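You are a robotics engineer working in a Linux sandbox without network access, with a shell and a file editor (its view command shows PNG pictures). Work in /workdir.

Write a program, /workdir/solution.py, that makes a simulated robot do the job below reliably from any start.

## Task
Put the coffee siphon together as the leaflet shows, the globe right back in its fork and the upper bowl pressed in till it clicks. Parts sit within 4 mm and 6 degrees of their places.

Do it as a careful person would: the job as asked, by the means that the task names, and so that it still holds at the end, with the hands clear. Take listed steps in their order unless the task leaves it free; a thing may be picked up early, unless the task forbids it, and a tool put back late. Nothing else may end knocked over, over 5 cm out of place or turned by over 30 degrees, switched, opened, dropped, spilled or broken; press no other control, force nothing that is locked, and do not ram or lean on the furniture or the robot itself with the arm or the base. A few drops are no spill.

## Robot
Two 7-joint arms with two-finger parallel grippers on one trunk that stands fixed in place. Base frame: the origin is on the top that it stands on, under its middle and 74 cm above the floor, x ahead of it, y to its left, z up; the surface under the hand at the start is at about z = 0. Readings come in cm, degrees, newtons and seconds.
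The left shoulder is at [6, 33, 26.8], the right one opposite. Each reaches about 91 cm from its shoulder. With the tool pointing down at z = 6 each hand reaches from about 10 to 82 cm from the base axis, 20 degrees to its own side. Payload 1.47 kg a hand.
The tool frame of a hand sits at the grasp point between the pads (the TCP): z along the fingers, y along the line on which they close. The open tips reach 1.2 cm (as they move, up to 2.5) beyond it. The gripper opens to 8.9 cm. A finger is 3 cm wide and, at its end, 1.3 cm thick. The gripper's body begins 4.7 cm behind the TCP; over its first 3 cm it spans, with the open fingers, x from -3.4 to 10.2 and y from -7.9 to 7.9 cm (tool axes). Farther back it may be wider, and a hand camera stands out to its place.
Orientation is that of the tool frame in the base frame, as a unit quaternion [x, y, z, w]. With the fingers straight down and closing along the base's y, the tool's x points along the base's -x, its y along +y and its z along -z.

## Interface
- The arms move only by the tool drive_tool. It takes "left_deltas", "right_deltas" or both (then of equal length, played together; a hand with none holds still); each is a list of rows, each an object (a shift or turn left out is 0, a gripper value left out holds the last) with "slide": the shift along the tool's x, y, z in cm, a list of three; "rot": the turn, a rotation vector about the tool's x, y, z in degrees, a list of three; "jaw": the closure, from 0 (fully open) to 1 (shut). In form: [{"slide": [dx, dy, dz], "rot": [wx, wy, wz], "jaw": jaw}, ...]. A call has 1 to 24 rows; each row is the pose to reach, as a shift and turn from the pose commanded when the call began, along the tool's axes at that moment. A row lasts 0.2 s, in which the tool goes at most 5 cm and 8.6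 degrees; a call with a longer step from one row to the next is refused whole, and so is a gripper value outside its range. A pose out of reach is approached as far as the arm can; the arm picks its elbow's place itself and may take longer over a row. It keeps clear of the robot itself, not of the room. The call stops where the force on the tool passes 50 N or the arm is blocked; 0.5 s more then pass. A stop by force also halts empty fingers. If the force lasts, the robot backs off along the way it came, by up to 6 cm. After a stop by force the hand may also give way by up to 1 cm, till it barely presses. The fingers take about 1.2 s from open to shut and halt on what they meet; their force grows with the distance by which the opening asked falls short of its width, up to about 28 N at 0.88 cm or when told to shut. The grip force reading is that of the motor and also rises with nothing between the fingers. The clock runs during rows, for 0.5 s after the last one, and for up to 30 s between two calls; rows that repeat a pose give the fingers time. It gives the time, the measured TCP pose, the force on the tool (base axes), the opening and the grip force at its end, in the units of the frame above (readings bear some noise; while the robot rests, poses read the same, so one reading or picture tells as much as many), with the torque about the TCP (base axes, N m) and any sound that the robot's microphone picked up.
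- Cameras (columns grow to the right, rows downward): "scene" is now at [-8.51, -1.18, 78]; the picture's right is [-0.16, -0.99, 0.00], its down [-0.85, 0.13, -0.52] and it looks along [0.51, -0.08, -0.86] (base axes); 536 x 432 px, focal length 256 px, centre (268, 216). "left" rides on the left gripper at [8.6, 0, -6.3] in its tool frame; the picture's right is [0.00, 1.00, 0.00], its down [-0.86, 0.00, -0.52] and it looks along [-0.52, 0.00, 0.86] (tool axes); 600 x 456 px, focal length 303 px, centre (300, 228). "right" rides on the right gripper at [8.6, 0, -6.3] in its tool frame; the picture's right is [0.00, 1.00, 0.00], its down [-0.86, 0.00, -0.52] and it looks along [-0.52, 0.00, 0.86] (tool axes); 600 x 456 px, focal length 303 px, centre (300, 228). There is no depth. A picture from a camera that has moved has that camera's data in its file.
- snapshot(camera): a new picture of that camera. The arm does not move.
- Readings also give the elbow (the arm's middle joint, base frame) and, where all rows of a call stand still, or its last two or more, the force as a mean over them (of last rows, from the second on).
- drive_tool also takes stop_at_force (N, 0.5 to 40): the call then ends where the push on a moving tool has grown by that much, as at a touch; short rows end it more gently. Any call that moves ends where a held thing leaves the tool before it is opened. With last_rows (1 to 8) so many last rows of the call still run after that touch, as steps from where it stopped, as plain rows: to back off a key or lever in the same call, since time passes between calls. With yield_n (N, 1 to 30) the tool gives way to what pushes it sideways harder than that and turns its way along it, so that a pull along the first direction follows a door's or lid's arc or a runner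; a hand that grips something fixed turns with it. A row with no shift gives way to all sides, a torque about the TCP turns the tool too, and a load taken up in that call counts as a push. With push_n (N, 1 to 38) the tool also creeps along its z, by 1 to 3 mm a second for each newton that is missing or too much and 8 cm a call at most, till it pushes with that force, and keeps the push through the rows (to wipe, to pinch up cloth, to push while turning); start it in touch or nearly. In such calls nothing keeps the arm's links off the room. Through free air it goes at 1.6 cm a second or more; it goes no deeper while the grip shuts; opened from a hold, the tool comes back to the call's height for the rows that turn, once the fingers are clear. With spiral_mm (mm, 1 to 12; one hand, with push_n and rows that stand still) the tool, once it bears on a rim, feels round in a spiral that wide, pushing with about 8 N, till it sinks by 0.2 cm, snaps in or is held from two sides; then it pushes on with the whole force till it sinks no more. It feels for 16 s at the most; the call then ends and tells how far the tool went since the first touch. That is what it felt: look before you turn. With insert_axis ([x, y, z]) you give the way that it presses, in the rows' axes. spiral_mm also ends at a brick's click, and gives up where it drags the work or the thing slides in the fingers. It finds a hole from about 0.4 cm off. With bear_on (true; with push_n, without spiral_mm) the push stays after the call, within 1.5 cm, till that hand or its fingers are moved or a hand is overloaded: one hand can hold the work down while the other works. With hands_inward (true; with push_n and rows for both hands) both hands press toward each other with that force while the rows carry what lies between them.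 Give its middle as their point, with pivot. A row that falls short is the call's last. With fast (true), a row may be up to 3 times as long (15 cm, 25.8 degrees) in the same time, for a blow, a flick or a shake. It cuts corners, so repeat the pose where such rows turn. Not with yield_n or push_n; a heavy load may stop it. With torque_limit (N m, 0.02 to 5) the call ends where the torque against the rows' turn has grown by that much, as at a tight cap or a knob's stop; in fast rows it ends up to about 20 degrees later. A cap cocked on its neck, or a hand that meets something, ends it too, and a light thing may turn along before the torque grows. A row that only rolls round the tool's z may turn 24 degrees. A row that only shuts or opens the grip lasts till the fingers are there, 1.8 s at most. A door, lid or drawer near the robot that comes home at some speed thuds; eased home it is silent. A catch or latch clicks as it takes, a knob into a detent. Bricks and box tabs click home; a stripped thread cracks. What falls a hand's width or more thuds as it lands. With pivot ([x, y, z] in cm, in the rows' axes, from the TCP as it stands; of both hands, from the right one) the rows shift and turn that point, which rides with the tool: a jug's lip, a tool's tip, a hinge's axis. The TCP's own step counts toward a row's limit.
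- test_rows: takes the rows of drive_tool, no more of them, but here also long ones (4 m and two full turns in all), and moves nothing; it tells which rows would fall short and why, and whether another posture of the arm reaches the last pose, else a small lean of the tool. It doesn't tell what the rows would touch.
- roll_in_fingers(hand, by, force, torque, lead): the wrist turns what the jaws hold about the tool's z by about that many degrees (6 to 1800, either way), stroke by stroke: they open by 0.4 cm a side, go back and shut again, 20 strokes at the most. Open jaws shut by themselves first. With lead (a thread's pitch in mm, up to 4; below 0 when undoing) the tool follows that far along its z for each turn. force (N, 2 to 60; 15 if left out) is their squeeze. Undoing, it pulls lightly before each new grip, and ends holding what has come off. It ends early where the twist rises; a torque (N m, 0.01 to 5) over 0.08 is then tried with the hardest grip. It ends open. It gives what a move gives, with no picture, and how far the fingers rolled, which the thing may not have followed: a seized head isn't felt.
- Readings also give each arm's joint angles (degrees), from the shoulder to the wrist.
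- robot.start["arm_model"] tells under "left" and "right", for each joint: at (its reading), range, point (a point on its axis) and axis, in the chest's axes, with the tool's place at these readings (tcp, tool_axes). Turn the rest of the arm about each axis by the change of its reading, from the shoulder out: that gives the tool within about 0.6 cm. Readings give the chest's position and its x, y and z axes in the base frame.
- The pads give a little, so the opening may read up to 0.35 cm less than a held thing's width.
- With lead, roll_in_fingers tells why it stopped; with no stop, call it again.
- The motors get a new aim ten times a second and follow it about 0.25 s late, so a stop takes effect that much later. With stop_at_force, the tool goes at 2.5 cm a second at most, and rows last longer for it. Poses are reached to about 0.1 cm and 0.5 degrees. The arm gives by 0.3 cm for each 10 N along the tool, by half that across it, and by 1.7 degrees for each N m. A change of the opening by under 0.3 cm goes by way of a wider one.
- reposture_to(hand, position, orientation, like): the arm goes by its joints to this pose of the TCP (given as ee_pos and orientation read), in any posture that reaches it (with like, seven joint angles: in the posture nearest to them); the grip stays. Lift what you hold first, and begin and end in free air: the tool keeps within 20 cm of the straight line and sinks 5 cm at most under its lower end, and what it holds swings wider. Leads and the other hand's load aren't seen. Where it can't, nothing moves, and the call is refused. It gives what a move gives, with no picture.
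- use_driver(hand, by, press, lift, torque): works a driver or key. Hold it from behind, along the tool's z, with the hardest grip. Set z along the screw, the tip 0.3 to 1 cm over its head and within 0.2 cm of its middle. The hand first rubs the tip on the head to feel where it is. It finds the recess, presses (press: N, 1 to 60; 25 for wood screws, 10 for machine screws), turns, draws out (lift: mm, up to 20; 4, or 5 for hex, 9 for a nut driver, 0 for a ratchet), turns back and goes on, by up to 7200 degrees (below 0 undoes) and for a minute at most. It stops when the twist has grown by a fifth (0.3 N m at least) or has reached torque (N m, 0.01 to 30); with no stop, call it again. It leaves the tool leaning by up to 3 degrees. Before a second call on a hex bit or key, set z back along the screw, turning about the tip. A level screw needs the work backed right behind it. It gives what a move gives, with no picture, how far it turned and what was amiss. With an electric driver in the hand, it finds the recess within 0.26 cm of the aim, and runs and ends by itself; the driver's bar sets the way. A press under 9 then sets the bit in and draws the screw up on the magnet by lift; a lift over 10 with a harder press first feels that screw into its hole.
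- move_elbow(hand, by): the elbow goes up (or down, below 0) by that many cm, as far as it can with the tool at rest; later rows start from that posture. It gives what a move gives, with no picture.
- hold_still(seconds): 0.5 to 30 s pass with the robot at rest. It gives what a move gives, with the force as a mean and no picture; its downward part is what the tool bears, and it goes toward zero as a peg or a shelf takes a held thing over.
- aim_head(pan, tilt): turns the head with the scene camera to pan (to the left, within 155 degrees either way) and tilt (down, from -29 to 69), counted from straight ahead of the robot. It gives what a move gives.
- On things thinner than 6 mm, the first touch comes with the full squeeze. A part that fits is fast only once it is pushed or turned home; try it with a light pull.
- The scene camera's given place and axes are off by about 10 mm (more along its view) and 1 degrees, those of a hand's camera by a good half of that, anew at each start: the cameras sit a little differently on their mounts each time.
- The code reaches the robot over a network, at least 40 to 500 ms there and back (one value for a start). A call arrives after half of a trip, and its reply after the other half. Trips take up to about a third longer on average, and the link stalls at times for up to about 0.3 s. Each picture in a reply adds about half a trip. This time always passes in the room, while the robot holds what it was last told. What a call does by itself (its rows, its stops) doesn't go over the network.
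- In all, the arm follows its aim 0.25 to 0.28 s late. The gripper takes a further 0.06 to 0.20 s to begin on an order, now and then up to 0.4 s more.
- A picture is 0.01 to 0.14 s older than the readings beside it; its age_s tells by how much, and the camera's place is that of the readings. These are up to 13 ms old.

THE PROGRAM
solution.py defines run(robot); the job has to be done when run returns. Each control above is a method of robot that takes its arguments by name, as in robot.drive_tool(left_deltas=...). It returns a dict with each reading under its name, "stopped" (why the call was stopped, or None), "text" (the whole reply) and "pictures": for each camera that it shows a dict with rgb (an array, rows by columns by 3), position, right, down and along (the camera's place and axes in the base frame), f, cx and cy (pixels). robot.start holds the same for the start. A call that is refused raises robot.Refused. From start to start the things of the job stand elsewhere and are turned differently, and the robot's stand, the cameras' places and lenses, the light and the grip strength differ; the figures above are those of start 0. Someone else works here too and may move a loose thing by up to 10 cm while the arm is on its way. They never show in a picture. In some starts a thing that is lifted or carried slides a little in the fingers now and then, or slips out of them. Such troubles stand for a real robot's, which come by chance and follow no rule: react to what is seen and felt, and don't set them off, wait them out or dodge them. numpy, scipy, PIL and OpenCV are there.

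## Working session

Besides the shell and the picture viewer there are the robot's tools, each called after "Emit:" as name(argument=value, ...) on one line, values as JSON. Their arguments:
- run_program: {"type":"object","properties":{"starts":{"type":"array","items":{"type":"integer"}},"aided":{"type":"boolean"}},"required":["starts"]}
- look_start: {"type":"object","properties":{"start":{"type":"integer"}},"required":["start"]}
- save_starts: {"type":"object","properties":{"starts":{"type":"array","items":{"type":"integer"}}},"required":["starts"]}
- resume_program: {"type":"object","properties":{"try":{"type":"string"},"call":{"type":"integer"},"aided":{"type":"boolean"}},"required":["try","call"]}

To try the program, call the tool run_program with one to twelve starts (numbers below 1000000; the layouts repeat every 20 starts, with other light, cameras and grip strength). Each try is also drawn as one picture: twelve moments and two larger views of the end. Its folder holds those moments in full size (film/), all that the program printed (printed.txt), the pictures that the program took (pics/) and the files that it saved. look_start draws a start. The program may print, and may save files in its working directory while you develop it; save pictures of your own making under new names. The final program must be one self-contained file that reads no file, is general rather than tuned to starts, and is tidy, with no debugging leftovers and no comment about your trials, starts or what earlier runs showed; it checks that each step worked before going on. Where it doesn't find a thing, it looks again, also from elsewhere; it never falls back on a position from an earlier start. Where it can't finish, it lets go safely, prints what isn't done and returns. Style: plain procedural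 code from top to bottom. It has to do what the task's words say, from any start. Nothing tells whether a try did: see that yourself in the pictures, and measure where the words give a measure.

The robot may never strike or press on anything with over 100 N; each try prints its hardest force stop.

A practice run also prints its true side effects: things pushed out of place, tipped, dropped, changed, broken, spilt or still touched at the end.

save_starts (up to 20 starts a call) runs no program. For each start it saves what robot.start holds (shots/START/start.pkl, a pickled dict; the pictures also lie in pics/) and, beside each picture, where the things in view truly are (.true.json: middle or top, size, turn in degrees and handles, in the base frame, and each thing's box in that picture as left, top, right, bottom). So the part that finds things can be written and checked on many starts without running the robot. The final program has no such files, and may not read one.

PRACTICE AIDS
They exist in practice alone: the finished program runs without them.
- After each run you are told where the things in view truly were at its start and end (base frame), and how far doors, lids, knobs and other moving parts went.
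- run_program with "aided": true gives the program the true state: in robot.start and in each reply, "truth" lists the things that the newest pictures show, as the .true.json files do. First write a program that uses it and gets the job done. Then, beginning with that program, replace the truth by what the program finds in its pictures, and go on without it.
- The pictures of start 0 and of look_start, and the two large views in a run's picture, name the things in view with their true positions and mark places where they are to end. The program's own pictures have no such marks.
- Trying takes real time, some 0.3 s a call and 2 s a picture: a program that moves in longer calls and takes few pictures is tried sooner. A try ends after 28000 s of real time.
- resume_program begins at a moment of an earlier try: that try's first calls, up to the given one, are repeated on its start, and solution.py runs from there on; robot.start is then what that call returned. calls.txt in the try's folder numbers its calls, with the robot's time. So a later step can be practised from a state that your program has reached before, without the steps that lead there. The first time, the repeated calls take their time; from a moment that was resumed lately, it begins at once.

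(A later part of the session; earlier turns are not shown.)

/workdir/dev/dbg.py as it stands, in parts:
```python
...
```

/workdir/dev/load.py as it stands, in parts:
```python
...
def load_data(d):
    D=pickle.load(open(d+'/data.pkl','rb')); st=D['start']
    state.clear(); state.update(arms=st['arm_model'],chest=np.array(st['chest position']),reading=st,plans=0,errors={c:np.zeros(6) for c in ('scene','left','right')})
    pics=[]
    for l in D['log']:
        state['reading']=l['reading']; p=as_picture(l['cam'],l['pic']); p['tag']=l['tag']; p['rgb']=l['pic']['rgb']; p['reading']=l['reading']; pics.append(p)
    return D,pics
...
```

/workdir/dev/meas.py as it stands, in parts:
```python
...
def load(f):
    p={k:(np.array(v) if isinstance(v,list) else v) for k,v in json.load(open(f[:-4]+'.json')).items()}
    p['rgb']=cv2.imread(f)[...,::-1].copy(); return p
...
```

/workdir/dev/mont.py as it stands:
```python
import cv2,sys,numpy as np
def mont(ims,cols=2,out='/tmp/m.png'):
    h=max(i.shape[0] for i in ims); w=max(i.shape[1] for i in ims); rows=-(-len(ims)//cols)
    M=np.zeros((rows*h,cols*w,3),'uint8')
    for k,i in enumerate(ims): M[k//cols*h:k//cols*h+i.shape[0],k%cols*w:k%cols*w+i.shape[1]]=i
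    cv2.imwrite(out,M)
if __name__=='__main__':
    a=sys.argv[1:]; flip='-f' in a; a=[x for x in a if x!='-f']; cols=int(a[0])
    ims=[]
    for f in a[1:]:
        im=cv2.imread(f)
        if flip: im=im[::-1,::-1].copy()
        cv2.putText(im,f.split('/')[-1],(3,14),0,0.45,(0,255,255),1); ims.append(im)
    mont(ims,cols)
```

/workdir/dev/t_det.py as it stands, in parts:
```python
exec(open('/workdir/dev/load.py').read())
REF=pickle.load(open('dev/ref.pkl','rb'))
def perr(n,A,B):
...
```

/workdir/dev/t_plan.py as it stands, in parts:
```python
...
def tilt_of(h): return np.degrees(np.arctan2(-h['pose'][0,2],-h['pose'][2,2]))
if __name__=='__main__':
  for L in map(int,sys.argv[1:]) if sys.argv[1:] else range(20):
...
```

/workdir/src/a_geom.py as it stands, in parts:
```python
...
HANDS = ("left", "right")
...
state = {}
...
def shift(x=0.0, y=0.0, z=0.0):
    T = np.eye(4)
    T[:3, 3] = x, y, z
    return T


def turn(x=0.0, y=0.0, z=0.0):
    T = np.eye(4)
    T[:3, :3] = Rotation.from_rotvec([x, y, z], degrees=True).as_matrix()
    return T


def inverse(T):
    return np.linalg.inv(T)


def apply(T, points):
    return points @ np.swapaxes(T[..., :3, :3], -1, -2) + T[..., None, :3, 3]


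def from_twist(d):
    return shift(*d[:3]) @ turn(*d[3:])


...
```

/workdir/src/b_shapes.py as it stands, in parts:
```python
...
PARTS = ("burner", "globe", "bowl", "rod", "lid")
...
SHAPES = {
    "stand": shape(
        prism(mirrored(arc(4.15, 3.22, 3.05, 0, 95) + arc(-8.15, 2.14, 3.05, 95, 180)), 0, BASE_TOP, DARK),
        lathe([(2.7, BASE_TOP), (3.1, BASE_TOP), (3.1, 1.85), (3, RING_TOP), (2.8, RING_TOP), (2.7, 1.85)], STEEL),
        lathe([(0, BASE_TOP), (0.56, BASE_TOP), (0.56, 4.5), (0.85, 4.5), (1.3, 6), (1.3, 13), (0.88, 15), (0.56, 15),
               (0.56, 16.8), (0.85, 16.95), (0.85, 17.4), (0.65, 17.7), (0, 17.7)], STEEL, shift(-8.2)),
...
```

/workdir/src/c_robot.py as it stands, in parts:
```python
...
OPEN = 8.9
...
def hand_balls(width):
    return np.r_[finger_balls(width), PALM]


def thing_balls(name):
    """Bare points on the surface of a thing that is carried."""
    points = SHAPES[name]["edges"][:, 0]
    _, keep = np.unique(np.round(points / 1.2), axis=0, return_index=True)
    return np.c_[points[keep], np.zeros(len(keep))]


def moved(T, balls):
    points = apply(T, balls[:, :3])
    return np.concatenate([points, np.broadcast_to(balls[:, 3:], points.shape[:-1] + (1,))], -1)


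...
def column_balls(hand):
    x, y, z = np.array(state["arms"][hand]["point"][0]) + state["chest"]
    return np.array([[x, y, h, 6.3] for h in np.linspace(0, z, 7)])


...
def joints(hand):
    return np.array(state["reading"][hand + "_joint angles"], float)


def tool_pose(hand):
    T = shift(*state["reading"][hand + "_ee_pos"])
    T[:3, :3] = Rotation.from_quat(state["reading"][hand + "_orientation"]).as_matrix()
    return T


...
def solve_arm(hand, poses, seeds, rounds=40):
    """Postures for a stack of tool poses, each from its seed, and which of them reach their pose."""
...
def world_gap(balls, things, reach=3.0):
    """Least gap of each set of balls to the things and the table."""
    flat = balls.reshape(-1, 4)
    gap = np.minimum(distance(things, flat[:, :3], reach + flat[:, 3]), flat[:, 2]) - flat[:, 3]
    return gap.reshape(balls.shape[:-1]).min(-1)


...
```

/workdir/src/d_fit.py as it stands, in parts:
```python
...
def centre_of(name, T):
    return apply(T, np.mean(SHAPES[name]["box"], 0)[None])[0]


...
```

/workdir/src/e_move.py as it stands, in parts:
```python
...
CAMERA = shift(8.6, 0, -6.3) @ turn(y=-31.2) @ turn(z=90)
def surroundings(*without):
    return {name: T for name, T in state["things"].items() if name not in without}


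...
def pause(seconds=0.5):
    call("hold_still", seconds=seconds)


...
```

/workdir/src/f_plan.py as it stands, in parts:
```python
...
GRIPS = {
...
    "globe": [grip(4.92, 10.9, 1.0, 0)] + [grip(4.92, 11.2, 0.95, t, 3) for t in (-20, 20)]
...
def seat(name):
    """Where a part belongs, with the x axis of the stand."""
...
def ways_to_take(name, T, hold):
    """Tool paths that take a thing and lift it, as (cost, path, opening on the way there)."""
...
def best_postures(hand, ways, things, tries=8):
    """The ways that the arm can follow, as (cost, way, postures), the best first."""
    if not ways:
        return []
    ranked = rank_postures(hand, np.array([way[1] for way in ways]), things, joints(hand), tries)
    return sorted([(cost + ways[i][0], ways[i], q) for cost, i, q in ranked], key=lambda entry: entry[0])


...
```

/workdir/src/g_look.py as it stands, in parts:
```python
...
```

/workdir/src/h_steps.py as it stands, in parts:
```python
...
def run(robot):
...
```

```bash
HOST = {"burner": "stand", "globe": "stand", "bowl": "globe", "rod": "bowl", "lid": "bowl"}
SEAT = {"burner": BASE_TOP, "globe": FORK_TOP - COLLAR_LOW, "bowl": GLOBE_TOP - BOWL_SEAT,
        "rod": BOWL_RIM - ROD_SUNK - ROD_TOP, "lid": BOWL_RIM - LID_SEAT}
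BURNER_LEAN = 7


def grip(width, height, inset, tilt, cost=0.0, final=True):
    """A hold across a part's axis, whose point at this height lies inset from the fingertips.

    tilt: the hand's angle from the axis, above 0 with its camera underneath.
    final: whether the part can be put in with this hold, and not only be moved on the table.
    """
    pose = shift(z=height) @ turn(y=tilt) @ turn(x=180) @ shift(z=inset - tip_depth(width))
    return {"width": width, "pose": pose, "cost": cost, "final": final}


GRIPS = {
    "burner": [grip(4.9, 2.5, 0.9, 42, 0.5), grip(4.9, 2.45, 0.85, -66)]
    + [grip(4.9, 1.9, 1.0, t, abs(t) / 30, final=False) for t in (0, -25, 25, -50, 50)],
    "globe": [grip(4.92, 10.9, 1.0, 0)] + [grip(4.92, 11.2, 0.95, t, 3) for t in (-20, 20)]
    + [grip(4.92, 11.55, 0.9, t, 4) for t in (-85, -60, 60, 85)]
    + [grip(4.92, 10.5, 1.2, t, 2, final=False) for t in (-80, -55, 55, 80)],
    "bowl": [grip(5.84, 15.2, 1.5, t, abs(abs(t) - 80) / 40) for t in (-95, -75, -55, 55, 75, 95)]
    + [grip(3.1, 8.0, 1.0, t, 1, final=False) for t in (-90, 90)],
    "rod": [grip(1.3, 11.8, 0.9, 0)] + [grip(1.3, 12.0, 0.8, t, 3) for t in (-25, 25)]
    + [grip(1.3, 12.3, 0.35, t, 4) for t in (-90, 90)],
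    "lid": [grip(1.78, 2.5, 0.9, 0)] + [grip(1.78, 2.8, 0.7, t, 3) for t in (-20, 20)]
    + [grip(6.16, 1.9, 0.8, t, 5) for t in (-95, -80, 80, 95)] + [grip(6.16, 0.8, 0.7, 150, 5, final=False)],
}


def seat(name):
    """Where a part belongs, with the x axis of the stand."""
    host = state["things"][HOST[name]]
    z = host[:3, 2]
    y = unit(np.cross(z, state["things"]["stand"][:3, 0]))
    T = host.copy()
    T[:3, :3] = np.array([np.cross(y, z), y, z]).T
    return T @ shift(z=SEAT[name])


def between(poses, counts):
    """A path through the poses with so many steps from each to the next."""
    out = [poses[0]]
    for a, b, n in zip(poses, poses[1:], counts):
        d = to_twist(inverse(a) @ b)
        out += [a @ from_twist(d * k / n) for k in range(1, n + 1)]
    return np.array(out)


def hold_on(T, tool):
    """The tool's pose on a part, with the part's frame spun about its axis as in the grips."""
    hold = inverse(T) @ tool
    return turn(z=-np.degrees(np.arctan2(hold[0, 1], -hold[1, 1]))) @ hold


def way_in(name, hold, spin):
    """Four poses of a part on its way to where it is let go. hold is the tool's pose on the part."""
    T, spun = seat(name), turn(z=spin)
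    if name == "burner":
        side = -np.sign(hold[0, 2])
        lean = shift(2.45 * side) @ turn(y=BURNER_LEAN * side) @ shift(-2.45 * side)
        return np.array([T @ spun @ shift(side * x, 0, z) @ lean for x, z in ((6, 5), (4, 0.9), (0, 0.9), (0, 0))])
    if name == "globe":
        return np.array([T @ shift(x, 0, z) @ spun for x, z in ((8, 4), (7.5, 0.35), (0, 0.35), (0, 0))])
    fingers_on_rim = ROD_SUNK + ROD_TOP - apply(hold, finger_balls(1.3)[:, :3])[:, 2].min()
    heights = {"bowl": (13, 11, 2.5, 0), "rod": (15.5, 14, 6, fingers_on_rim + 0.35), "lid": (6, 3, 1.2, 0)}[name]
    return np.array([T @ shift(z=z) @ spun for z in heights])


def way_out(name, tool):
    """Where the open hand draws back to from a part that it has put in."""
    if name == "burner":
        return shift(*(-7 * unit(tool[:3, 2] * [1, 1, 0]) + UP)) @ tool
    return shift(z=0.5) @ tool @ shift(z=-7)


def squeeze_cost(gap):
    return 2.5 * np.maximum(1.2 - gap, 0) ** 2 + 0.2 * np.maximum(3 - gap, 0)


def ways_to_put(name, hold, width, spins=range(0, 360, 15)):
    """Tool paths that put a part in and leave it, as (cost, path, spin)."""
    things, found = surroundings(name), []
    strangers = surroundings(*PARTS[:PARTS.index(name) + 1], "stand")
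    balls, load = hand_balls(width + 0.8), thing_balls(name)
    for spin in spins:
        poses = way_in(name, hold, spin)
        path = between([*(poses @ hold), way_out(name, poses[-1] @ hold)], (2, 4, 1, 3))
        palm = world_gap(moved(path, PALM), things).min()
        if palm < 0.35 or world_gap(moved(path, balls), things).min() < 0.03:
            continue
        gap = min(palm, world_gap(moved(path[:8] @ inverse(hold), load), strangers).min())
        if gap > 0.35:
            found.append((squeeze_cost(gap), path, spin))
    return found


def free_spots(name, tilt_like, count):
    """Poses in which a part can rest on free table, upright or as it does now, the roomiest first."""
    rests = [pose for k, pose in enumerate(RESTING[name]) if k == 0 or abs(pose[2, 2] - tilt_like[2, 2]) < 0.3]
    sides_in = -ConvexHull(state["table"]).equations
    grid = np.mgrid[6:80:3, -54:55:3].reshape(2, -1).T
    grid = grid[(grid @ sides_in[:, :2].T + sides_in[:, 2]).min(1) > 2]
    poses = np.array([shift(x, y) @ turn(z=a) @ pose for pose in rests for x, y in grid
                      for a in (range(0, 360, 30) if pose[2, 2] < 0.99 else [0])])
    points = apply(poses, thing_balls(name)[::5, :3])
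    inside = (points[..., :2] @ sides_in[:, :2].T + sides_in[:, 2]).min((1, 2))
    posts = np.array([MAST[0], column_balls("left")[0], column_balls("right")[0]])
    from_posts = np.linalg.norm(points[:, :, None, :2] - posts[:, :2], axis=-1).min((1, 2)) - 10
    gap = distance(surroundings(name, "unseen"), points.reshape(-1, 3), 9).reshape(len(poses), -1).min(1)
    room = np.min([gap, from_posts, 3 * inside + 4, 0 * gap + 9], 0)
    worth = room + 4 * (poses[:, 2, 2] > 0.99) - np.linalg.norm(poses[:, :2, 3] - tilt_like[:2, 3], axis=1) / 20
    spots = []
    for pose in poses[[i for i in np.argsort(-worth) if room[i] > 1]]:
        if all(np.linalg.norm(pose[:3, 3] - s[:3, 3]) + angle_between(pose[:3, 2], s[:3, 2]) / 10 > 8 for s in spots):
            spots.append(pose)
            if len(spots) == count:
                break
    return spots


def ways_to_set_down(name, hold, width, spots):
    """Tool paths that set a part down at one of the spots and leave it, as (cost, path, spot)."""
    things, found, balls = surroundings(name, "unseen"), [], hand_balls(width + 1.0)
    for k, spot in enumerate(spots):
        tools = np.array([spot @ turn(z=spin) @ hold for spin in range(0, 360, 15)])
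        for tool in tools[(tools[:, 2, 2] < 0.12) & (abs(tools[:, 2, 1]) < 0.3)]:
            path = between([shift(z=9) @ tool, tool, shift(z=1) @ tool @ shift(z=-7)], (3, 2))
            if world_gap(moved(path, balls), things).min() > 0.15:
                found.append((squeeze_cost(world_gap(moved(path, PALM), things).min()) + 0.4 * k + 4 * abs(tool[2, 1]),
                              path, spot))
    return found


def ways_clear(name, T, tool, balls):
    """The poses by which a hand that holds a thing gets it clear of the others, and their cost; or None."""
    things, load = surroundings(name), thing_balls(name)
    at_first = np.minimum(distance(things, apply(T, load[:, :3])) - 0.15, 0.4)
    floor = -3.0 if at_first.min() < -0.6 else np.minimum(at_first, 0.4)
    ahead = T[:3, 2] if T[2, 2] < 0.9 else state["things"]["stand"][:3, 0]
    height = 14 if name in ("bowl", "rod") and T[2, 3] > 7.5 else 8
    slides = [(0, 0, 0)] + [(d * np.cos(a), d * np.sin(a), 0.5) for d in (2, 5, 9, 13)
                            for a in np.arctan2(ahead[1], ahead[0]) + np.arange(8) * np.pi / 4]
    for slide in np.array(slides, float):
        moves = between([np.eye(4), shift(z=slide[2]), shift(*slide), shift(*slide[:2], height)], (1, 6, 6))
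        gaps = distance(things, apply(moves @ T, load[:, :3]).reshape(-1, 3)).reshape(len(moves), -1)
        if (gaps >= floor).all() and world_gap(moved(moves @ tool, balls), things).min() > 0.15:
            return moves[[1, 7, 13]] @ tool, 0.3 * np.linalg.norm(slide)
    return None


def ways_to_take(name, T, hold):
    """Tool paths that take a thing and lift it, as (cost, path, opening on the way there)."""
    things, found = surroundings(name), []
    shut = hand_balls(hold["width"])
    tools = np.array([T @ turn(z=spin) @ hold["pose"] for spin in range(0, 360, 15)])
    tools = tools[tools[:, 2, 2] < (0.1 if T[2, 3] > 10 else -0.2)]
    for tool in tools[world_gap(moved(tools, shut), things) > 0.2] if len(tools) else []:
        best = None
        for extra, before in [(e, b) for e in (2.6, 1.2) for b in (tool @ shift(z=-7), shift(z=7) @ tool)]:
            width = min(hold["width"] + extra, OPEN)
            balls = moved(between([before, tool], [5]), hand_balls(width))
            gap = world_gap(balls, things).min()
            cost = squeeze_cost(gap) + (2.6 - extra) * 0.7
            if gap > 0.2 and (not best or cost < best[0] - 0.05) and world_gap(balls[:-1], {name: T}).min() > 0.2:
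                best = cost, before, width
        clear = best and ways_clear(name, T, tool, shut)
        if clear:
            roll = abs(np.degrees(np.arcsin(tool[2, 1])))
            found.append((best[0] + clear[1] + roll / 15 + hold["cost"],
                          between([best[1], tool, *clear[0]], (2, 1, 3, 2)), best[2]))
    return found


def best_postures(hand, ways, things, tries=8):
    """The ways that the arm can follow, as (cost, way, postures), the best first."""
    if not ways:
        return []
    ranked = rank_postures(hand, np.array([way[1] for way in ways]), things, joints(hand), tries)
    return sorted([(cost + ways[i][0], ways[i], q) for cost, i, q in ranked], key=lambda entry: entry[0])


def plans_to_take(name, T, spots=None):
    """Ways to take a part so that the same hand can put it in, or set it down at one of the spots.

    Each is (cost, hand, hold, way, postures), and the best comes first.
    """
    plans = []
    for hold in sorted(GRIPS[name], key=lambda hold: hold["cost"]):
        if (spots is None and not hold["final"]) or (plans and plans[0][0] < hold["cost"] + 2):
            continue
        takes = ways_to_take(name, T, hold)
        if not takes:
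            continue
        if spots is None:
            onward = ways_to_put(name, hold["pose"], hold["width"])
        else:
            onward = ways_to_set_down(name, hold["pose"], hold["width"], spots)
        for hand in HANDS:
            ends = best_postures(hand, onward, surroundings(name))
            if ends:
                spare = ends[min(3, len(ends) - 1)][0] + 2 / len(ends)
                plans += [(cost + spare, hand, hold, way, q)
                          for cost, way, q in best_postures(hand, takes, surroundings())[:3]]
        plans.sort(key=lambda plan: plan[0])
    return plans


E
python3 - <<'E'
p='/workdir/src/b_shapes.py'; s=open(p).read()
s=s.replace('ROD_SEAT, ROD_TOP = 4.5, 12.3','ROD_SEAT, ROD_TOP, ROD_SUNK = 4.5, 12.3, 1.0')
s=s.replace('FIXTURES = (','PARTS = ("burner", "globe", "bowl", "rod", "lid")\nFIXTURES = (')
open(p,'w').write(s)
E
cat > src/g_look.py <<'E'
# ---------------------------------------------------------------- looking

# For the left hand, and mirrored for the right: the point aimed at, the camera's lean, bearing and roll.
OVERVIEWS = (((50, 0), 15, 135, 90), ((42, 20), 12, 60, 180), ((22, 0), 20, 45, 260))
SEARCH_ORDER = FIXTURES + ("burner", "lid", "globe", "bowl", "rod")
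CLOSE_REACHES = (8, 6, 4, 3, 2, 2)


def look(camera):
    pause()
    check_hold()
    return as_picture(camera, call("snapshot", camera=camera)["pictures"][camera])


def look_round(hand, marks, count, seen_from, distances=(24, 32), leans=(45, 60, 72)):
    """Pictures by one hand's camera from different sides, on which the marks show.

    seen_from: the directions of earlier pictures, to which those of the new ones are added.
    """
    point, pictures = marks.mean(0), []
    balls = np.r_[MAST, arm_balls(*chain(other(hand), joints(other(hand))))[0], column_balls("left"),
                  column_balls("right"), moved(tool_pose(other(hand)), PALM[PALM[:, 3] > 0])]
    poses = np.concatenate([view_poses(point, d, leans, range(0, 360, 20), range(0, 360, 45)) for d in distances])
    poses = poses.reshape(-1, 8, 4, 4)
    ways = (poses[:, 0] @ CAMERA)[:, :3, 3] - point
    shown = in_sight(np.repeat(point + ways, len(marks), 0), np.tile(marks, (len(ways), 1)),
                     surroundings("unseen"), balls, 3.3).reshape(len(ways), -1).mean(1)
    for _ in range(count):
        sameness = np.max([0 * shown] + [(unit(ways[:, :2]) @ unit(way[:2])) ** 2 for way in seen_from[-2:]], 0)
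        order = np.argsort(0.4 * sameness + np.linalg.norm(ways, axis=1) / 100 - shown)
        if not any(go_to_one_of(hand, poses[order[k:k + 6]].reshape(-1, 4, 4)) for k in range(0, 72, 6)):
            break
        pictures.append(look(hand))
        seen_from.append(pictures[-1]["pose"][:3, 3] - point)
    return pictures


def axis_marks(T, low, high):
    return apply(T, np.linspace(low, high, 5)[:, None] * UP)


def in_place(pictures, name):
    """Measure a part that has been put in. Tells whether it sits in its place; None if it doesn't show."""
    place = seat(name)
    things, support = fit(pictures, {**surroundings("unseen"), name: place}, {name: adrift(name, place, 0.5, 4)},
                          CLOSE_REACHES)
    share, sought = support[name]
    if sought < 20:
        return None
    off = centre_of(name, things[name]) - centre_of(name, place)
    good = (share > 0.75 * ENOUGH[name] and np.hypot(*off[:2]) < 0.35 and abs(off[2]) < 0.35
            and angle_between(things[name][:3, 2], UP) < 5)
    state["things"][name] = shift(*off[:2]) @ place if good else things[name]
    return good


def check_done(pictures):
    """Count only those parts as done that the pictures don't show to be out of place."""
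    for k, name in enumerate(state["done"]):
        if in_place(pictures, name) is False:
            print(f"The {name} is out of its place.")
            del state["done"][k:]
            return


def overview(swing):
    """Pictures of the whole table from the head and from both hands, whose bearings are swung by so much."""
    call("aim_head", pan=0, tilt=62)
    pictures = [look("scene")]
    for hand, side in zip(HANDS, (1, -1)):
        pictures.append(look(hand))
        for (x, y), lean, bearing, roll in OVERVIEWS:
            rolls = [90 + side * (roll + d) for d in (-20, 0, 20)]
            if go_to_one_of(hand, view_poses((x, side * y, 0), 54 + 12 * ("bowl" in state["done"]),
                                             [lean + abs(swing) / 6], [side * (bearing + swing)], rolls)):
                pictures.append(look(hand))
        if state["done"]:
            pictures += look_round(hand, axis_marks(state["things"]["stand"], 4, 8 * len(state["done"])), 1,
                                   [p["pose"][:3, 3] - state["things"]["stand"][:3, 3] for p in pictures[-5:-4]],
                                   distances=(42, 50), leans=(40, 50))
        park(hand)
    return pictures


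def survey():
    """Find every thing anew, and learn the cameras' errors the first time."""
    state["things"]["unseen"] = np.eye(4)
    cameras, pictures = () if state["table"] else tuple(CAMERA_SLACK), []
    for swing in (0, 60):
        pictures += overview(swing + state["troubles"] * 25 % 50 - 10 * bool(state["troubles"]))
        for name in FIXTURES:
            if not (name in state["things"] and recognise(pictures, name, [state["things"][name]])):
                find(pictures, name, cameras if name != "leaflet" else ())
        if "stand" not in state["things"]:
            continue
        check_done(pictures)
        loose = [name for name in SEARCH_ORDER if name in PARTS and name not in state["done"]]
        for name in set(loose) & set(state["things"]):
            recognise(pictures, name, [state["things"][name]])
        for name in loose:
            if name not in state["things"]:
                find(pictures, name)
        if all(name in state["things"] for name in SEARCH_ORDER):
            break
    if "stand" not in state["things"]:
        raise Trouble("the stand is nowhere to be seen")
    del state["things"]["unseen"]
    if cameras:
        loose = {name: on_table(name, T) for name, T in surroundings("leaflet").items()}
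        state["things"] = fit(pictures, state["things"], loose, (5, 4, 3, 2, 2), cameras)[0]
        feet = [apply(T, thing_balls(name)[:, :3]) for name, T in state["things"].items()]
        feet = np.concatenate(feet + [column_balls(hand)[:, :3] for hand in HANDS] + [[[0, 0, 0]]])
        state["table"] = feet[feet[:, 2] < 1, :2].tolist()


E
cat > src/h_steps.py <<'E'
# ---------------------------------------------------------------- the steps

AWKWARD = 11
MOST_TROUBLES = 12
MOST_PRESS = 36

# The heights, on a part, between which it meets its host.
JOINT = {"burner": (0, 4), "globe": (6, 11), "bowl": (-2, 12), "rod": (-3, 10), "lid": (-3, 3)}


def confirm(picture, name):
    """Bring the poses of a part and of those round it up to date from a close picture."""
    near = [n for n in PARTS if n in state["things"] and n not in state["done"]
            and np.linalg.norm(centre_of(n, state["things"][n]) - centre_of(name, state["things"][name])) < 18]
    loose = {n: on_table(n, state["things"][n], 0.6) for n in near}
    things, support = fit([picture], state["things"], loose, CLOSE_REACHES)
    for n, (share, sought) in support.items():
        if share < (0.8 * ENOUGH[n] if n == name else 0.2) and sought > (15 if n == name else 80):
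            raise Trouble(f"the {n} is not where it was")
        if share > ENOUGH[n] and sought > (15 if n == name else 60):
            state["things"][n] = things[n]


def take(name, plans):
    """Take a part by the first of the plans to whose start there is a free route, and lift it."""
    for _, hand, hold, (_, path, width), postures in plans[:8]:
        route = joint_route(hand, joints(hand), postures[0], surroundings(), hand_balls(width))
        if route:
            break
    else:
        raise Trouble(f"there is no way to take the {name}")
    on_part = inverse(state["things"][name]) @ path
    set_opening(hand, width)
    travel(hand, path[0], route)
    for k in (1, 2):
        confirm(look(hand), name)
        path = state["things"][name] @ on_part
        if world_gap(moved(path[:3], hand_balls(width)), surroundings(name)).min() < 0.05:
            raise Trouble(f"there is no room for the fingers at the {name}")
        if glide(hand, path[k], stop_at_force=6):
            raise Trouble(f"the hand met something on its way to the {name}")
    set_opening(hand, 0)
    if abs(opening(hand) - hold["width"]) > 0.45:
        set_opening(hand, width)
        raise Trouble(f"the fingers did not close on the {name} as they should")
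    state["held"] = hand, name, hold_on(state["things"][name], tool_pose(hand))
    if glide(hand, *path[3:], stop_at_force=10):
        glide(hand, path[2], stop_at_force=4)
        let_go(path[0])
        raise Trouble(f"the {name} did not come clear")


def let_go(away):
    """Open the fingers a little and draw the hand back to a pose."""
    hand, state["held"] = state["held"][0], None
    set_opening(hand, opening(hand) + 0.9)
    if glide(hand, away, stop_at_force=5):
        raise Trouble("the hand met something as it drew back")


def bring(ways):
    """Carry the held part to the start of the best of the ways. Returns that way and its postures."""
    hand, name, hold = state["held"]
    upright = hold[2, :3] if state["things"][name][2, 2] > 0.92 and name in ("burner", "globe") else None
    for _, way, postures in best_postures(hand, ways, surroundings(name))[:8]:
        route = joint_route(hand, joints(hand), postures[0], surroundings(name), carried_balls(hand), upright)
        if route:
            travel(hand, way[1][0], route)
            return way, postures
    raise Trouble(f"there is no way to carry the {name} on")


def set_down(spots):
    """Set the held part down at one of the spots and leave it."""
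    hand, name, hold = state["held"]
    (_, path, _), _ = bring(ways_to_set_down(name, hold, opening(hand), spots))
    if not glide(hand, shift(z=1) @ path[3], stop_at_force=4):
        glide(hand, shift(z=-1.5) @ path[3], step=0.25, stop_at_force=3)
    let_go(tool_pose(hand) @ inverse(path[3]) @ path[-1])
    park(hand)


def move_aside(name):
    """Move a part to a free spot from which it can be put in. Tells whether there was a way."""
    T, spots = state["things"][name], []
    for spot in free_spots(name, T, 8):
        if any(plan[0] < AWKWARD for plan in plans_to_take(name, spot)):
            spots.append(spot)
            plans = plans_to_take(name, T, spots)
            if plans:
                take(name, plans)
                set_down(spots)
                return True
    return False


def measure(pictures, first):
    """Measure how the held part sits in the fingers, and where its host is. Tells whether it showed."""
    hand, name, _ = state["held"]
    tool, host, T = tool_pose(hand), HOST[name], state["things"][HOST[name]]
    play = np.array([0.4, 0.08, 0.4, 0.3, 3, 0.3]) if first else np.array([0.12, 0.04, 0.12, 0.1, 0.7, 0.1])
    sway = {"stand": (0.3, 0.3, 0.1, FIRM, FIRM, 1), "globe": (0.3, 0.3, 0.15, FIRM, FIRM, FIRM),
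            "bowl": (0.2, 0.2, 0.15, 1, 1, FIRM)}[host]
    slides = [(0, 0, 0)] + [(x, z, a) for a in (0, -12, 12, -25, 25) for x, z in ((0, 0.6), (0.7, 0), (-0.7, 0))]
    best = None
    for x, z, angle in slides if first else slides[:1]:
        start = tool @ shift(x, 0, z) @ turn(y=angle) @ inverse(state["held"][2])
        loose = {name: (tool, play * (2 if best else 1)),
                 host: (T @ shift(z=BOWL_SEAT * (host == "bowl")), np.array(sway) * (1 if first else 0.4))}
        things, support = fit(pictures, {**state["things"], name: start}, loose, CLOSE_REACHES)
        if not best or support[name][0] > best[1][name][0] + 0.03:
            best = things, support
        if best[1][name][0] > ENOUGH[name] + 0.12:
            break
    things, support = best
    if first and support[host][0] < 0.85 * ENOUGH[host]:
        raise Trouble(f"the {host} is not where it was")
    if support[name][0] < 0.9 * ENOUGH[name] and (first or support[name][1] > 30):
        return False
    state["held"] = hand, name, hold_on(things[name], tool)
    state["things"].update(things)
    return True


def height_over(goal):
    return state["things"][state["held"][1]][2, 3] - goal[2, 3]


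def press_home(hand):
    """Press the held bowl down in small steps till it clicks, and ease off. Tells whether it clicked."""
    clicked = False
    for _ in range(25):
        stopped = glide(hand, shift(z=-0.15) @ state["aim"][hand])
        clicked = "click" in state["reading"]["text"].lower()
        if clicked or stopped or state["reading"][hand + "_force"][2] > MOST_PRESS:
            break
    glide(hand, shift(z=tool_pose(hand)[2, 3] - state["aim"][hand][2, 3]) @ state["aim"][hand], step=0.3)
    return clicked


def insert(spin):
    """Guide the held part from before its host to its place. Tells whether it got there."""
    hand, name, hold = state["held"]
    poses = way_in(name, hold, spin)
    home_in(hand, poses[1] @ hold, stop_at_force=4)
    if glide(hand, state["aim"][hand] @ inverse(tool_pose(hand)) @ poses[2] @ hold, step=0.6, stop_at_force=3):
        return False
    if not measure([look(hand), look(other(hand))], first=False):
        return False
    hold = state["held"][2]
    poses = way_in(name, hold, spin)
    home_in(hand, poses[2] @ hold, stop_at_force=3)
    beyond = shift(z=0 if name == "rod" else -0.4)
    glide(hand, beyond @ state["aim"][hand] @ inverse(tool_pose(hand)) @ poses[3] @ hold, step=0.2, stop_at_force=3)
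    if name == "bowl":
        return height_over(poses[3]) < 1.2 and press_home(hand)
    return height_over(poses[3]) < 0.33


def put_in(name):
    """Put the held part in its place, watched by the other hand, and check it after letting go."""
    hand, seen_from = state["held"][0], []
    for _ in range(4):
        hold = state["held"][2]
        (_, path, spin), postures = bring(ways_to_put(name, hold, opening(hand)))
        state["booked"] = {hand: postures[[4, 7, 10]]}
        if glide(hand, path[2], stop_at_force=4):
            glide(hand, path[0])
        marks = np.r_[axis_marks(state["things"][name], *JOINT[name]),
                      axis_marks(seat(name), *JOINT[name])[:3 if name in PARTS[2:] else 5] if name != "rod" else
                      axis_marks(seat(name), 4, 13)]
        pictures = [look(hand)] + look_round(other(hand), marks, 2, seen_from)
        state["booked"] = {}
        if measure(pictures, first=True):
            ways = ways_to_put(name, state["held"][2], opening(hand), [spin])
            if best_postures(hand, ways, surroundings(name), 1) and insert(spin):
                break
            poses = way_in(name, state["held"][2], spin) @ state["held"][2]
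            ahead = np.linalg.norm(poses[:3, :3, 3] - poses[3, :3, 3], axis=1)
            glide(hand, *poses[2::-1][ahead[::-1] > np.linalg.norm((tool_pose(hand) - poses[3])[:3, 3]) - 0.3],
                  stop_at_force=10)
        park(other(hand))
    else:
        raise Trouble(f"the {name} does not go in")
    let_go(way_out(name, tool_pose(hand)))
    pictures = [look(hand), look(other(hand))]
    if not in_place(pictures, name):
        pictures += look_round(other(hand), axis_marks(seat(name), 0, SHAPES[name]["box"][1][2]), 2, seen_from)
        if not in_place(pictures, name):
            raise Trouble(f"the {name} does not sit in its place")
    state["done"].append(name)
    park(other(hand))
    park(hand)


def install(name):
    """Get a part from where it is to its place; if need be, it or a neighbour is moved aside first."""
    if name not in state["things"]:
        raise Trouble(f"the {name} is nowhere to be seen")
    plans = plans_to_take(name, state["things"][name])
    if not plans or plans[0][0] > AWKWARD:
        later = sorted((n for n in PARTS[PARTS.index(name) + 1:] if n in state["things"]),
                       key=lambda n: distance({n: state["things"][n]}, state["things"][name][None, :3, 3], 99)[0])
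        if move_aside(name) or (not plans and any(move_aside(n) for n in later[:2])):
            plans = plans_to_take(name, state["things"][name])
    take(name, plans)
    put_in(name)


def clear_hands():
    """Set down what is held, and take both hands out of the way."""
    state["booked"] = {}
    for hand in HANDS:
        withdraw(hand)
    if state["held"]:
        hand, name, _ = state["held"]
        park(other(hand))
        set_down(free_spots(name, state["things"][name], 12))
    state["things"]["unseen"] = np.eye(4)
    for hand in HANDS:
        park(hand)


def give_up():
    """Leave everything at rest, with the hands empty."""
    try:
        clear_hands()
    except Trouble as trouble:
        print(f"Trouble: {trouble}.")
        if state["held"]:
            hand = state["held"][0]
            glide(hand, shift(z=-tool_pose(hand)[2, 3]) @ tool_pose(hand), step=0.5, stop_at_force=3)
            let_go(shift(z=8) @ tool_pose(hand))


def run(robot):
    start = robot.start
    state.update(robot=robot, reading=start, arms=start["arm_model"], chest=np.array(start["chest position"]),
                 errors={camera: np.zeros(6) for camera in CAMERA_SLACK}, things={}, table=[], done=[], held=None,
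                 booked={}, plans=0, troubles=0)
    state["aim"] = {hand: tool_pose(hand) for hand in HANDS}
    while state["troubles"] < MOST_TROUBLES:
        try:
            clear_hands()
            survey()
            for name in PARTS[len(state["done"]):]:
                install(name)
            print("The siphon is put together.")
            return
        except Trouble as trouble:
            print(f"Trouble: {trouble}.")
            state["troubles"] += 1
    give_up()
    print("Not in place: " + ", ".join(PARTS[len(state["done"]):]) + ".")
E
cat > dev/dbg.py <<'E'


# ======== DEV ONLY
import pickle,time,builtins
np.set_printoptions(precision=2,suppress=True,linewidth=200,legacy='1.25')
NAMES={'siphon stand':'stand','spirit burner':'burner','glass globe':'globe','filter rod':'rod','siphon lid':'lid','upper bowl':'bowl','leaflet':'leaflet','wooden bowl rest':'rest'}
TRUTH={};N=[0];LAST=[0];LOG=[];T0=time.time();VERB=[0]
def P(*a): builtins.print(f"[{N[0]} t{state['reading']['time_s']:.0f} p{len(LOG)}]",*a,flush=True)
def print(*a): P('##',*a)
def rd(h):
    r=state['reading']; return f"w{r[h+'_gripper_width']} g{r[h+'_grip_force']} F{r[h+'_force']} M{r[h+'_moment']} z{r[h+'_ee_pos'][2]}"
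def txt(r): return [l for l in r['text'].split('\n') if l and not l.startswith(('left_','right_','chest','head','time','left joints','right joints','stopped'))]
_call=call
def call(control,**a):
    N[0]+=1; r=_call(control,**a); LAST[0]=r
    for t in r.get('truth') or []: TRUTH[NAMES.get(t['name'],t['name'])]=t
    h=a.get('hand') or ('left' if 'left_deltas' in a else 'right')
    if control in('drive_tool','reposture_to','hold_still') and (r.get('stopped') or txt(r) or VERB[0]): P('   ',control,h,rd(h),str(r.get('stopped'))[:90],txt(r))
    return r
_look=look
def look(c):
    p=_look(c); q=dict(p); q['image']=None; q['rgb']=cv2.imencode('.png',LAST[0]['pictures'][c]['rgb'])[1]
    LOG.append(dict(pic=q,things=dict(state['things']),truth=dict(TRUTH),held=state['held'],errors=dict(state['errors']),done=list(state['done']),reading={k:v for k,v in state['reading'].items() if k not in('pictures','text')})); return p
def tr(n,T=None):
    if n not in TRUTH or (T is None and n not in state['things']): return ''
    t=TRUTH[n]; T=state['things'][n] if T is None else T
    return f"err{centre_of(n,T)-np.array(t['centre'])} tilt {angle_between(T[:3,2],UP):.1f}/{t['tilt']}"
SUP=[None]
_fit=fit
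def fit(*a,**k):
    r=_fit(*a,**k); SUP[0]=r; return r
def sup(): return ' '.join(f'{n}:{s:.2f}/{c:.0f}' for n,(s,c) in SUP[0][1].items())
def wrap(name,before=None,after=None):
    f=globals()[name]
    def g(*a,**k):
        b=before(*a,**k) if before else None
        try: r=f(*a,**k)
        except Trouble as e:
            if name in('confirm','measure'): P('  ',name,'raised',sup())
            raise
        if after: after(r,b,*a,**k)
        return r
    globals()[name]=g
def tilt_of(p): return np.degrees(np.arctan2(-p[0,2],-p[2,2]))
def save(tag): pickle.dump({k:v for k,v in state.items() if k!='robot'},open(f'state_{tag}.pkl','wb'))
wrap('survey',None,lambda r,b:P('survey',state['done'],' '.join(f"{n}{centre_of(n,T).round(1)}@{angle_between(T[:3,2],UP):.0f}" for n,T in state['things'].items()),f'real {time.time()-T0:.0f}'))
wrap('install',lambda n:(P('INSTALL',n,f'real {time.time()-T0:.0f}'),save(N[0])))
wrap('take',lambda n,pl:pl and P(' take',n,pl[0][1],f"cost {pl[0][0]:.1f} tilt {tilt_of(pl[0][2]['pose']):.0f} w {pl[0][3][2]:.1f}"),lambda r,b,n,pl:P('  lifted',rd(state['held'][0])))
wrap('confirm',lambda p,n:state['things'][n],lambda r,b,p,n:P('  confirm',sup(),centre_of(n,state['things'][n])-centre_of(n,b),tr(n)))
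wrap('bring',None,lambda r,b,w:P('  brought',f'{r[0][0]:.1f}',r[0][2] if np.isscalar(r[0][2]) else r[0][2][:3,3],rd(state['held'][0])))
wrap('measure',lambda p,first:(state['held'][2],state['things'][HOST[state['held'][1]]]),lambda r,b,p,first:P('  measure',r,len(p),sup(),'slid',to_twist(state['held'][2]@inverse(b[0]))[[0,1,2,4]] if 0 else to_twist(inverse(b[0])@state['held'][2])[[0,1,2,4]],'host',(state['things'][HOST[state['held'][1]]]-b[1])[:3,3],tr(state['held'][1])))
wrap('insert',None,lambda r,b,spin:P('  insert',r,rd(state['held'][0]),'off',to_twist(inverse(way_in(state['held'][1],state['held'][2],spin)[3])@state['things'][state['held'][1]])[:5]))
wrap('in_place',None,lambda r,b,p,n:P('  in_place',n,r,len(p),sup(),centre_of(n,SUP[0][0][n])-centre_of(n,seat(n)),f"{angle_between(SUP[0][0][n][:3,2],UP):.1f}",tr(n,SUP[0][0][n])))
wrap('press_home',lambda h:VERB.__setitem__(0,1),lambda r,b,h:VERB.__setitem__(0,0))
wrap('move_aside',lambda n:P(' aside',n),lambda r,b,n:P(' aside',r))
wrap('recognise',None,lambda r,b,p,n,c,*a:(not r or state['troubles']) and c and P('  recognise',n,r,len(c),sup()))
_run=run
def run(robot):
    try:
        if RESUME:
            state.update(pickle.load(open(RESUME,'rb')),robot=robot,reading=robot.start); N[0]=int(RESUME.split('_')[-1][:-4])
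            for n in PARTS[len(state['done']):]: install(n)
        else: _run(robot)
    finally:
        pickle.dump(LOG,open('log.pkl','wb')); P(f'real {time.time()-T0:.0f}')
RESUME=None
E
cat > build.sh <<'E'
#!/bin/bash
cd /workdir; cat src/[a-z]_*.py > solution.py
[ "$1" = dbg ] && cat dev/dbg.py >> solution.py
[ -n "$2" ] && echo "RESUME='$2'" >> solution.py
python3 -c "exec(open('/workdir/solution.py').read())" && wc -l solution.py
E
chmod +x build.sh; ./build.sh dbg; head -20 runs/014_start17/calls.txt | cut -c1-200
```

```text
1658 solution.py
1 1.9 s drive_tool
2 3.7 s drive_tool
3 6.6 s reposture_to
4 8.5 s reposture_to
5 11.2 s reposture_to
6 12.8 s aim_head
7 14.2 s hold_still
8 14.7 s snapshot
9 18.0 s reposture_to
10 19.4 s hold_still
11 19.9 s snapshot
12 22.8 s reposture_to
13 24.7 s reposture_to
14 26.2 s hold_still
15 26.7 s snapshot
16 29.1 s reposture_to
17 31.2 s reposture_to
18 33.5 s reposture_to
19 35.0 s hold_still
20 35.4 s snapshot
```

```bash
cd /workdir && cat > dev/t_mock.py <<'E'
exec(open('/workdir/dev/load.py').read())
REF=pickle.load(open('dev/ref.pkl','rb'))
class Mock:
    class Refused(Exception): pass
    def __init__(s,st):
        s.start=st; s.q={h:np.array(st[h+'_joint angles'],float) for h in HANDS}; s.w={h:8.9 for h in HANDS}; s.t=0; s.n=0; s.T={}; s.mingap=9
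        for h in HANDS:
            T=shift(*st[h+'_ee_pos']); T[:3,:3]=Rotation.from_quat(st[h+'_orientation']).as_matrix(); s.T[h]=T
    def rep(s,stopped=None):
        s.n+=1; r={'time_s':s.t,'stopped':stopped,'text':'click'}
        for h in HANDS: r.update({h+'_ee_pos':s.T[h][:3,3].tolist(),h+'_orientation':Rotation.from_matrix(s.T[h][:3,:3]).as_quat().tolist(),h+'_joint angles':s.q[h].tolist(),h+'_gripper_width':s.w[h],h+'_grip_force':27,h+'_force':[0,0,0]})
        return r
    def hold_still(s,seconds): s.t+=seconds; return s.rep()
    def aim_head(s,**k): return s.rep()
    def reposture_to(s,hand,position,orientation,like):
        T=shift(*position); T[:3,:3]=Rotation.from_quat(orientation).as_matrix(); s.T[hand]=T; s.t+=1+abs(s.q[hand]-like).max()/40; s.q[hand]=np.array(like); return s.rep()
    def drive_tool(s,stop_at_force=None,**k):
        (key,rows),=k.items(); h=key[:-7]; T0=s.T[h]; s.t+=.7
        for r in rows:
            s.t+=.25
            if 'jaw' in r: s.w[h]=OPEN*(1-r['jaw']) if r['jaw']<1 else W[0]; s.t+=1; continue
            T=T0@from_twist(r['slide']+r['rot']); q,ok=solve_arm(h,T,[s.q[h]])
            if not ok[0]: print('   unreachable'); return s.rep()
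            s.q[h]=q[0]; s.T[h]=T
            if stop_at_force==3 and state['held'] and SET[0] and apply(T@inverse(state['held'][2]),SHAPES[state['held'][1]]['edges'][:,0])[:,2].min()<0.01: return s.rep('force')
        return s.rep()
W=[0];SET=[0]
def look(c): pause(); return {'pose':tool_pose(c)@CAMERA if c in HANDS else np.eye(4)}
def confirm(*a): pass
def measure(*a,**k): return True
def in_place(p,n): state['things'][n]=seat(n); return True
def tilt_of(p): return np.degrees(np.arctan2(-p[0,2],-p[2,2]))
_take=take
def take(n,pl):
    if pl: W[0]=pl[0][2]['width']; print(f"| {n} {pl[0][1][0]} t{tilt_of(pl[0][2]['pose']):.0f} c{pl[0][0]:.1f}",end=' ',flush=True)
    _take(n,pl)
_sd=set_down
def set_down(sp): SET[0]=1; n=state['held'][1]; _sd(sp); SET[0]=0; print('->',centre_of(n,state['things'][n]).round(0),end=' ')
_lr=look_round
def look_round(h,m,c,*a,**k):
    r=_lr(h,m,c,*a,**k)
    if len(r)<c: print(f'VIEWS{len(r)}',end=' ')
    return r
def survey():
    if state['troubles']: raise SystemError
    overview(0); state['things']=dict(TH)
    feet = [apply(T, thing_balls(name)[:, :3]) for name, T in state["things"].items()]
    feet = np.concatenate(feet + [column_balls(hand)[:, :3] for hand in HANDS] + [[[0, 0, 0]]])
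    state["table"] = feet[feet[:, 2] < 1, :2].tolist()
if __name__=='__main__':
  for L in map(int,sys.argv[1:]):
    D=pickle.load(open(REF[L]['dir']+'/data.pkl','rb')); TH=REF[L]['things']; R=Mock(D['start']); t=time.time(); print(L,end=' ')
    try: run(R)
    except SystemError: pass
    print(f'   calls {R.n} sim {R.t:.0f} cpu {time.time()-t:.0f}',flush=True)
E
export OMP_NUM_THREADS=1 OPENBLAS_NUM_THREADS=1; (timeout 560 python3 dev/t_mock.py 0 1 2 3 7 > /tmp/a.txt 2>&1 & timeout 560 python3 dev/t_mock.py 4 14 15 19 17 > /tmp/b.txt 2>&1; wait); cat /tmp/a.txt /tmp/b.txt
```

```text
0 | burner l t42 c5.6 | globe r t-0 c1.2 | bowl r t-90 c6.7 -> [ 54. -27.   2.] | bowl r t-75 c1.8 | rod r t-0 c1.1 | lid r t-0 c1.5 The siphon is put together.
   calls 241 sim 385 cpu 43
1 | burner r t42 c5.6 | globe r t-0 c0.9 Trouble: there is no way to take the bowl.
   calls 107 sim 166 cpu 99
2 | burner r t42 c5.4 | globe r t-0 c1.1 | bowl r t75 c2.3 | rod r t-0 c1.1 | lid r t-0 c1.6 The siphon is put together.
   calls 230 sim 363 cpu 45
3 | burner r t42 c5.4 | globe r t-0 c2.1 | bowl l t90 c4.1 -> [24. -9.  2.] | bowl l t75 c2.1 | rod r t-0 c1.6 | lid r t-0 c3.7 The siphon is put together.
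   calls 258 sim 417 cpu 45
7 | globe r t-0 c1.5 -> [24. 12.  6.] Trouble: there is no way to take the burner.
   calls 50 sim 78 cpu 58
4 | burner r t42 c7.5 | globe r t-0 c1.1 | bowl r t90 c10.8 -> [ 57. -30.   2.] | bowl r t75 c2.0 | rod r t-0 c1.1 | lid l t-0 c1.9 The siphon is put together.
   calls 265 sim 427 cpu 79
14 | burner r t42 c4.7 | globe r t-0 c2.0 | lid r t-0 c2.0 -> [ 51. -24.   2.] Trouble: there is no way to take the bowl.
   calls 132 sim 209 cpu 92
15 | burner r t42 c7.4 | globe r t-0 c2.8 Trouble: there is no way to take the bowl.
   calls 111 sim 172 cpu 121
19 | bowl l t75 c4.5 -> [ 24. -21.   2.] Trouble: there is no way to take the burner.
   calls 55 sim 89 cpu 29
17 | burner r t42 c5.0 | globe r t-0 c1.5 | bowl r t75 c1.9 | rod r t-0 c1.1 | lid r t-0 c1.5 The siphon is put together.
   calls 249 sim 400 cpu 82
```

```bash
cd /workdir && cat > dev/t_why.py <<'E'
exec(open('/workdir/dev/t_mock.py').read().replace("__name__=='__main__'","0"))
def setup(L,n):
    D,pics=load_data(REF[L]['dir']); TH=REF[L]['things']; state.update(things=dict(TH),reading=pics[0]['reading'],booked={},held=None,done=[])
    feet = [apply(T, thing_balls(name)[:, :3]) for name, T in state["things"].items()]
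    feet = np.concatenate(feet + [column_balls(hand)[:, :3] for hand in HANDS] + [[[0, 0, 0]]])
    state["table"] = feet[feet[:, 2] < 1, :2].tolist()
    for m in PARTS[:PARTS.index(n)]: state['things'][m]=seat(m)
def top(extra=()):
    im=np.full((500,500,3),255,'uint8'); f=lambda p:(int(250-5*p[1]-50),int(440-5*p[0]))
    H=np.array(state['table']); H=H[ConvexHull(H).vertices]; cv2.polylines(im,[np.array([f(p) for p in H])],1,(0,200,0))
    for n,T in list(state['things'].items())+list(extra):
        for p in apply(T,SHAPES[n]['edges'][::3,0]): cv2.circle(im,f(p),0,(0,0,0) if any(T is v for v in state['things'].values()) else (0,0,255),-1)
    for c in ((6,33),(6,-33),(0,0)): cv2.circle(im,f(c),30,(255,0,0))
    return im
if __name__=='__main__':
  ims=[]
  for a in sys.argv[1:]:
    L,n=a.split(':'); setup(int(L),n); T=state['things'][n]; out=f'{a} '
    for h in GRIPS[n]:
        tk=ways_to_take(n,T,h); tools=np.array([T @ turn(z=spin) @ h["pose"] for spin in range(0, 360, 15)]); tools=tools[tools[:,2,2]<-.2]
        g=world_gap(moved(tools,hand_balls(h['width'])),surroundings(n)).max() if len(tools) else -9
        out+=f"| t{tilt_of(h['pose']):.0f} gap{g:.1f} n{len(tk)} "+' '.join(f"{hd[0]}{len(b)}"+(f"({b[0][0]:.0f})" if b else '') for hd in HANDS for b in [best_postures(hd,tk,surroundings())])
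    S=free_spots(n,T,8); print(out,'spots',len(S),[(lambda p:round(p[0][0],1) if p else None)(plans_to_take(n,s)) for s in S[:4]],flush=True)
    ims.append(top([(n,s) for s in S]))
  mont(ims,3)
E
python3 dev/t_why.py 1:bowl 7:burner 14:bowl 15:bowl 19:burner 4:bowl
```

```text
1:bowl | t-95 gap-0.4 n0 l0 r0| t-75 gap-0.1 n0 l0 r0| t-55 gap-0.5 n0 l0 r0| t55 gap-0.5 n0 l0 r0| t75 gap-0.1 n0 l0 r0| t95 gap-0.4 n0 l0 r0| t-90 gap-0.0 n0 l0 r0| t90 gap-0.0 n0 l0 r0 spots 8 [np.float64(2.2), np.float64(2.0), np.float64(2.4), np.float64(2.6)]
7:burner | t42 gap0.8 n21 l12(5) r9(5)| t-66 gap0.7 n19 l0 r0| t-0 gap0.9 n24 l0 r0| t-25 gap0.3 n24 l0 r0| t25 gap0.3 n24 l0 r9(6)| t-50 gap0.1 n0 l0 r0| t50 gap-1.5 n0 l0 r0 spots 8 [None, None, None, None]
14:bowl | t-95 gap-0.8 n0 l0 r0| t-75 gap-0.6 n0 l0 r0| t-55 gap-0.8 n0 l0 r0| t55 gap-0.8 n0 l0 r0| t75 gap-0.6 n0 l0 r0| t95 gap-0.8 n0 l0 r0| t-90 gap0.1 n0 l0 r0| t90 gap0.1 n0 l0 r0 spots 8 [np.float64(2.2), np.float64(2.1), np.float64(1.9), np.float64(2.2)]
15:bowl | t-95 gap-0.8 n0 l0 r0| t-75 gap-1.4 n0 l0 r0| t-55 gap-1.7 n0 l0 r0| t55 gap-1.7 n0 l0 r0| t75 gap-1.4 n0 l0 r0| t95 gap-0.8 n0 l0 r0| t-90 gap0.9 n3 l0 r0| t90 gap1.2 n3 l0 r0 spots 8 [np.float64(2.2), np.float64(2.3), np.float64(2.2), np.float64(3.4)]
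19:burner | t42 gap0.8 n17 l47(3) r40(3)| t-66 gap0.7 n13 l14(2) r6(5)| t-0 gap0.9 n24 l100(1) r117(1)| t-25 gap0.3 n22 l79(2) r81(3)| t25 gap0.3 n20 l78(2) r83(3)| t-50 gap0.1 n0 l0 r0| t50 gap-1.5 n0 l0 r0 spots 8 [None, None, None, None]
4:bowl | t-95 gap-0.4 n0 l0 r0| t-75 gap-0.1 n0 l0 r0| t-55 gap-0.7 n0 l0 r0| t55 gap-0.7 n0 l0 r0| t75 gap-0.1 n0 l0 r0| t95 gap-0.4 n0 l0 r0| t-90 gap0.5 n1 l0 r0| t90 gap0.5 n1 l5(5) r0 spots 8 [np.float64(2.0), np.float64(1.9), np.float64(2.4), np.float64(2.2)]
```

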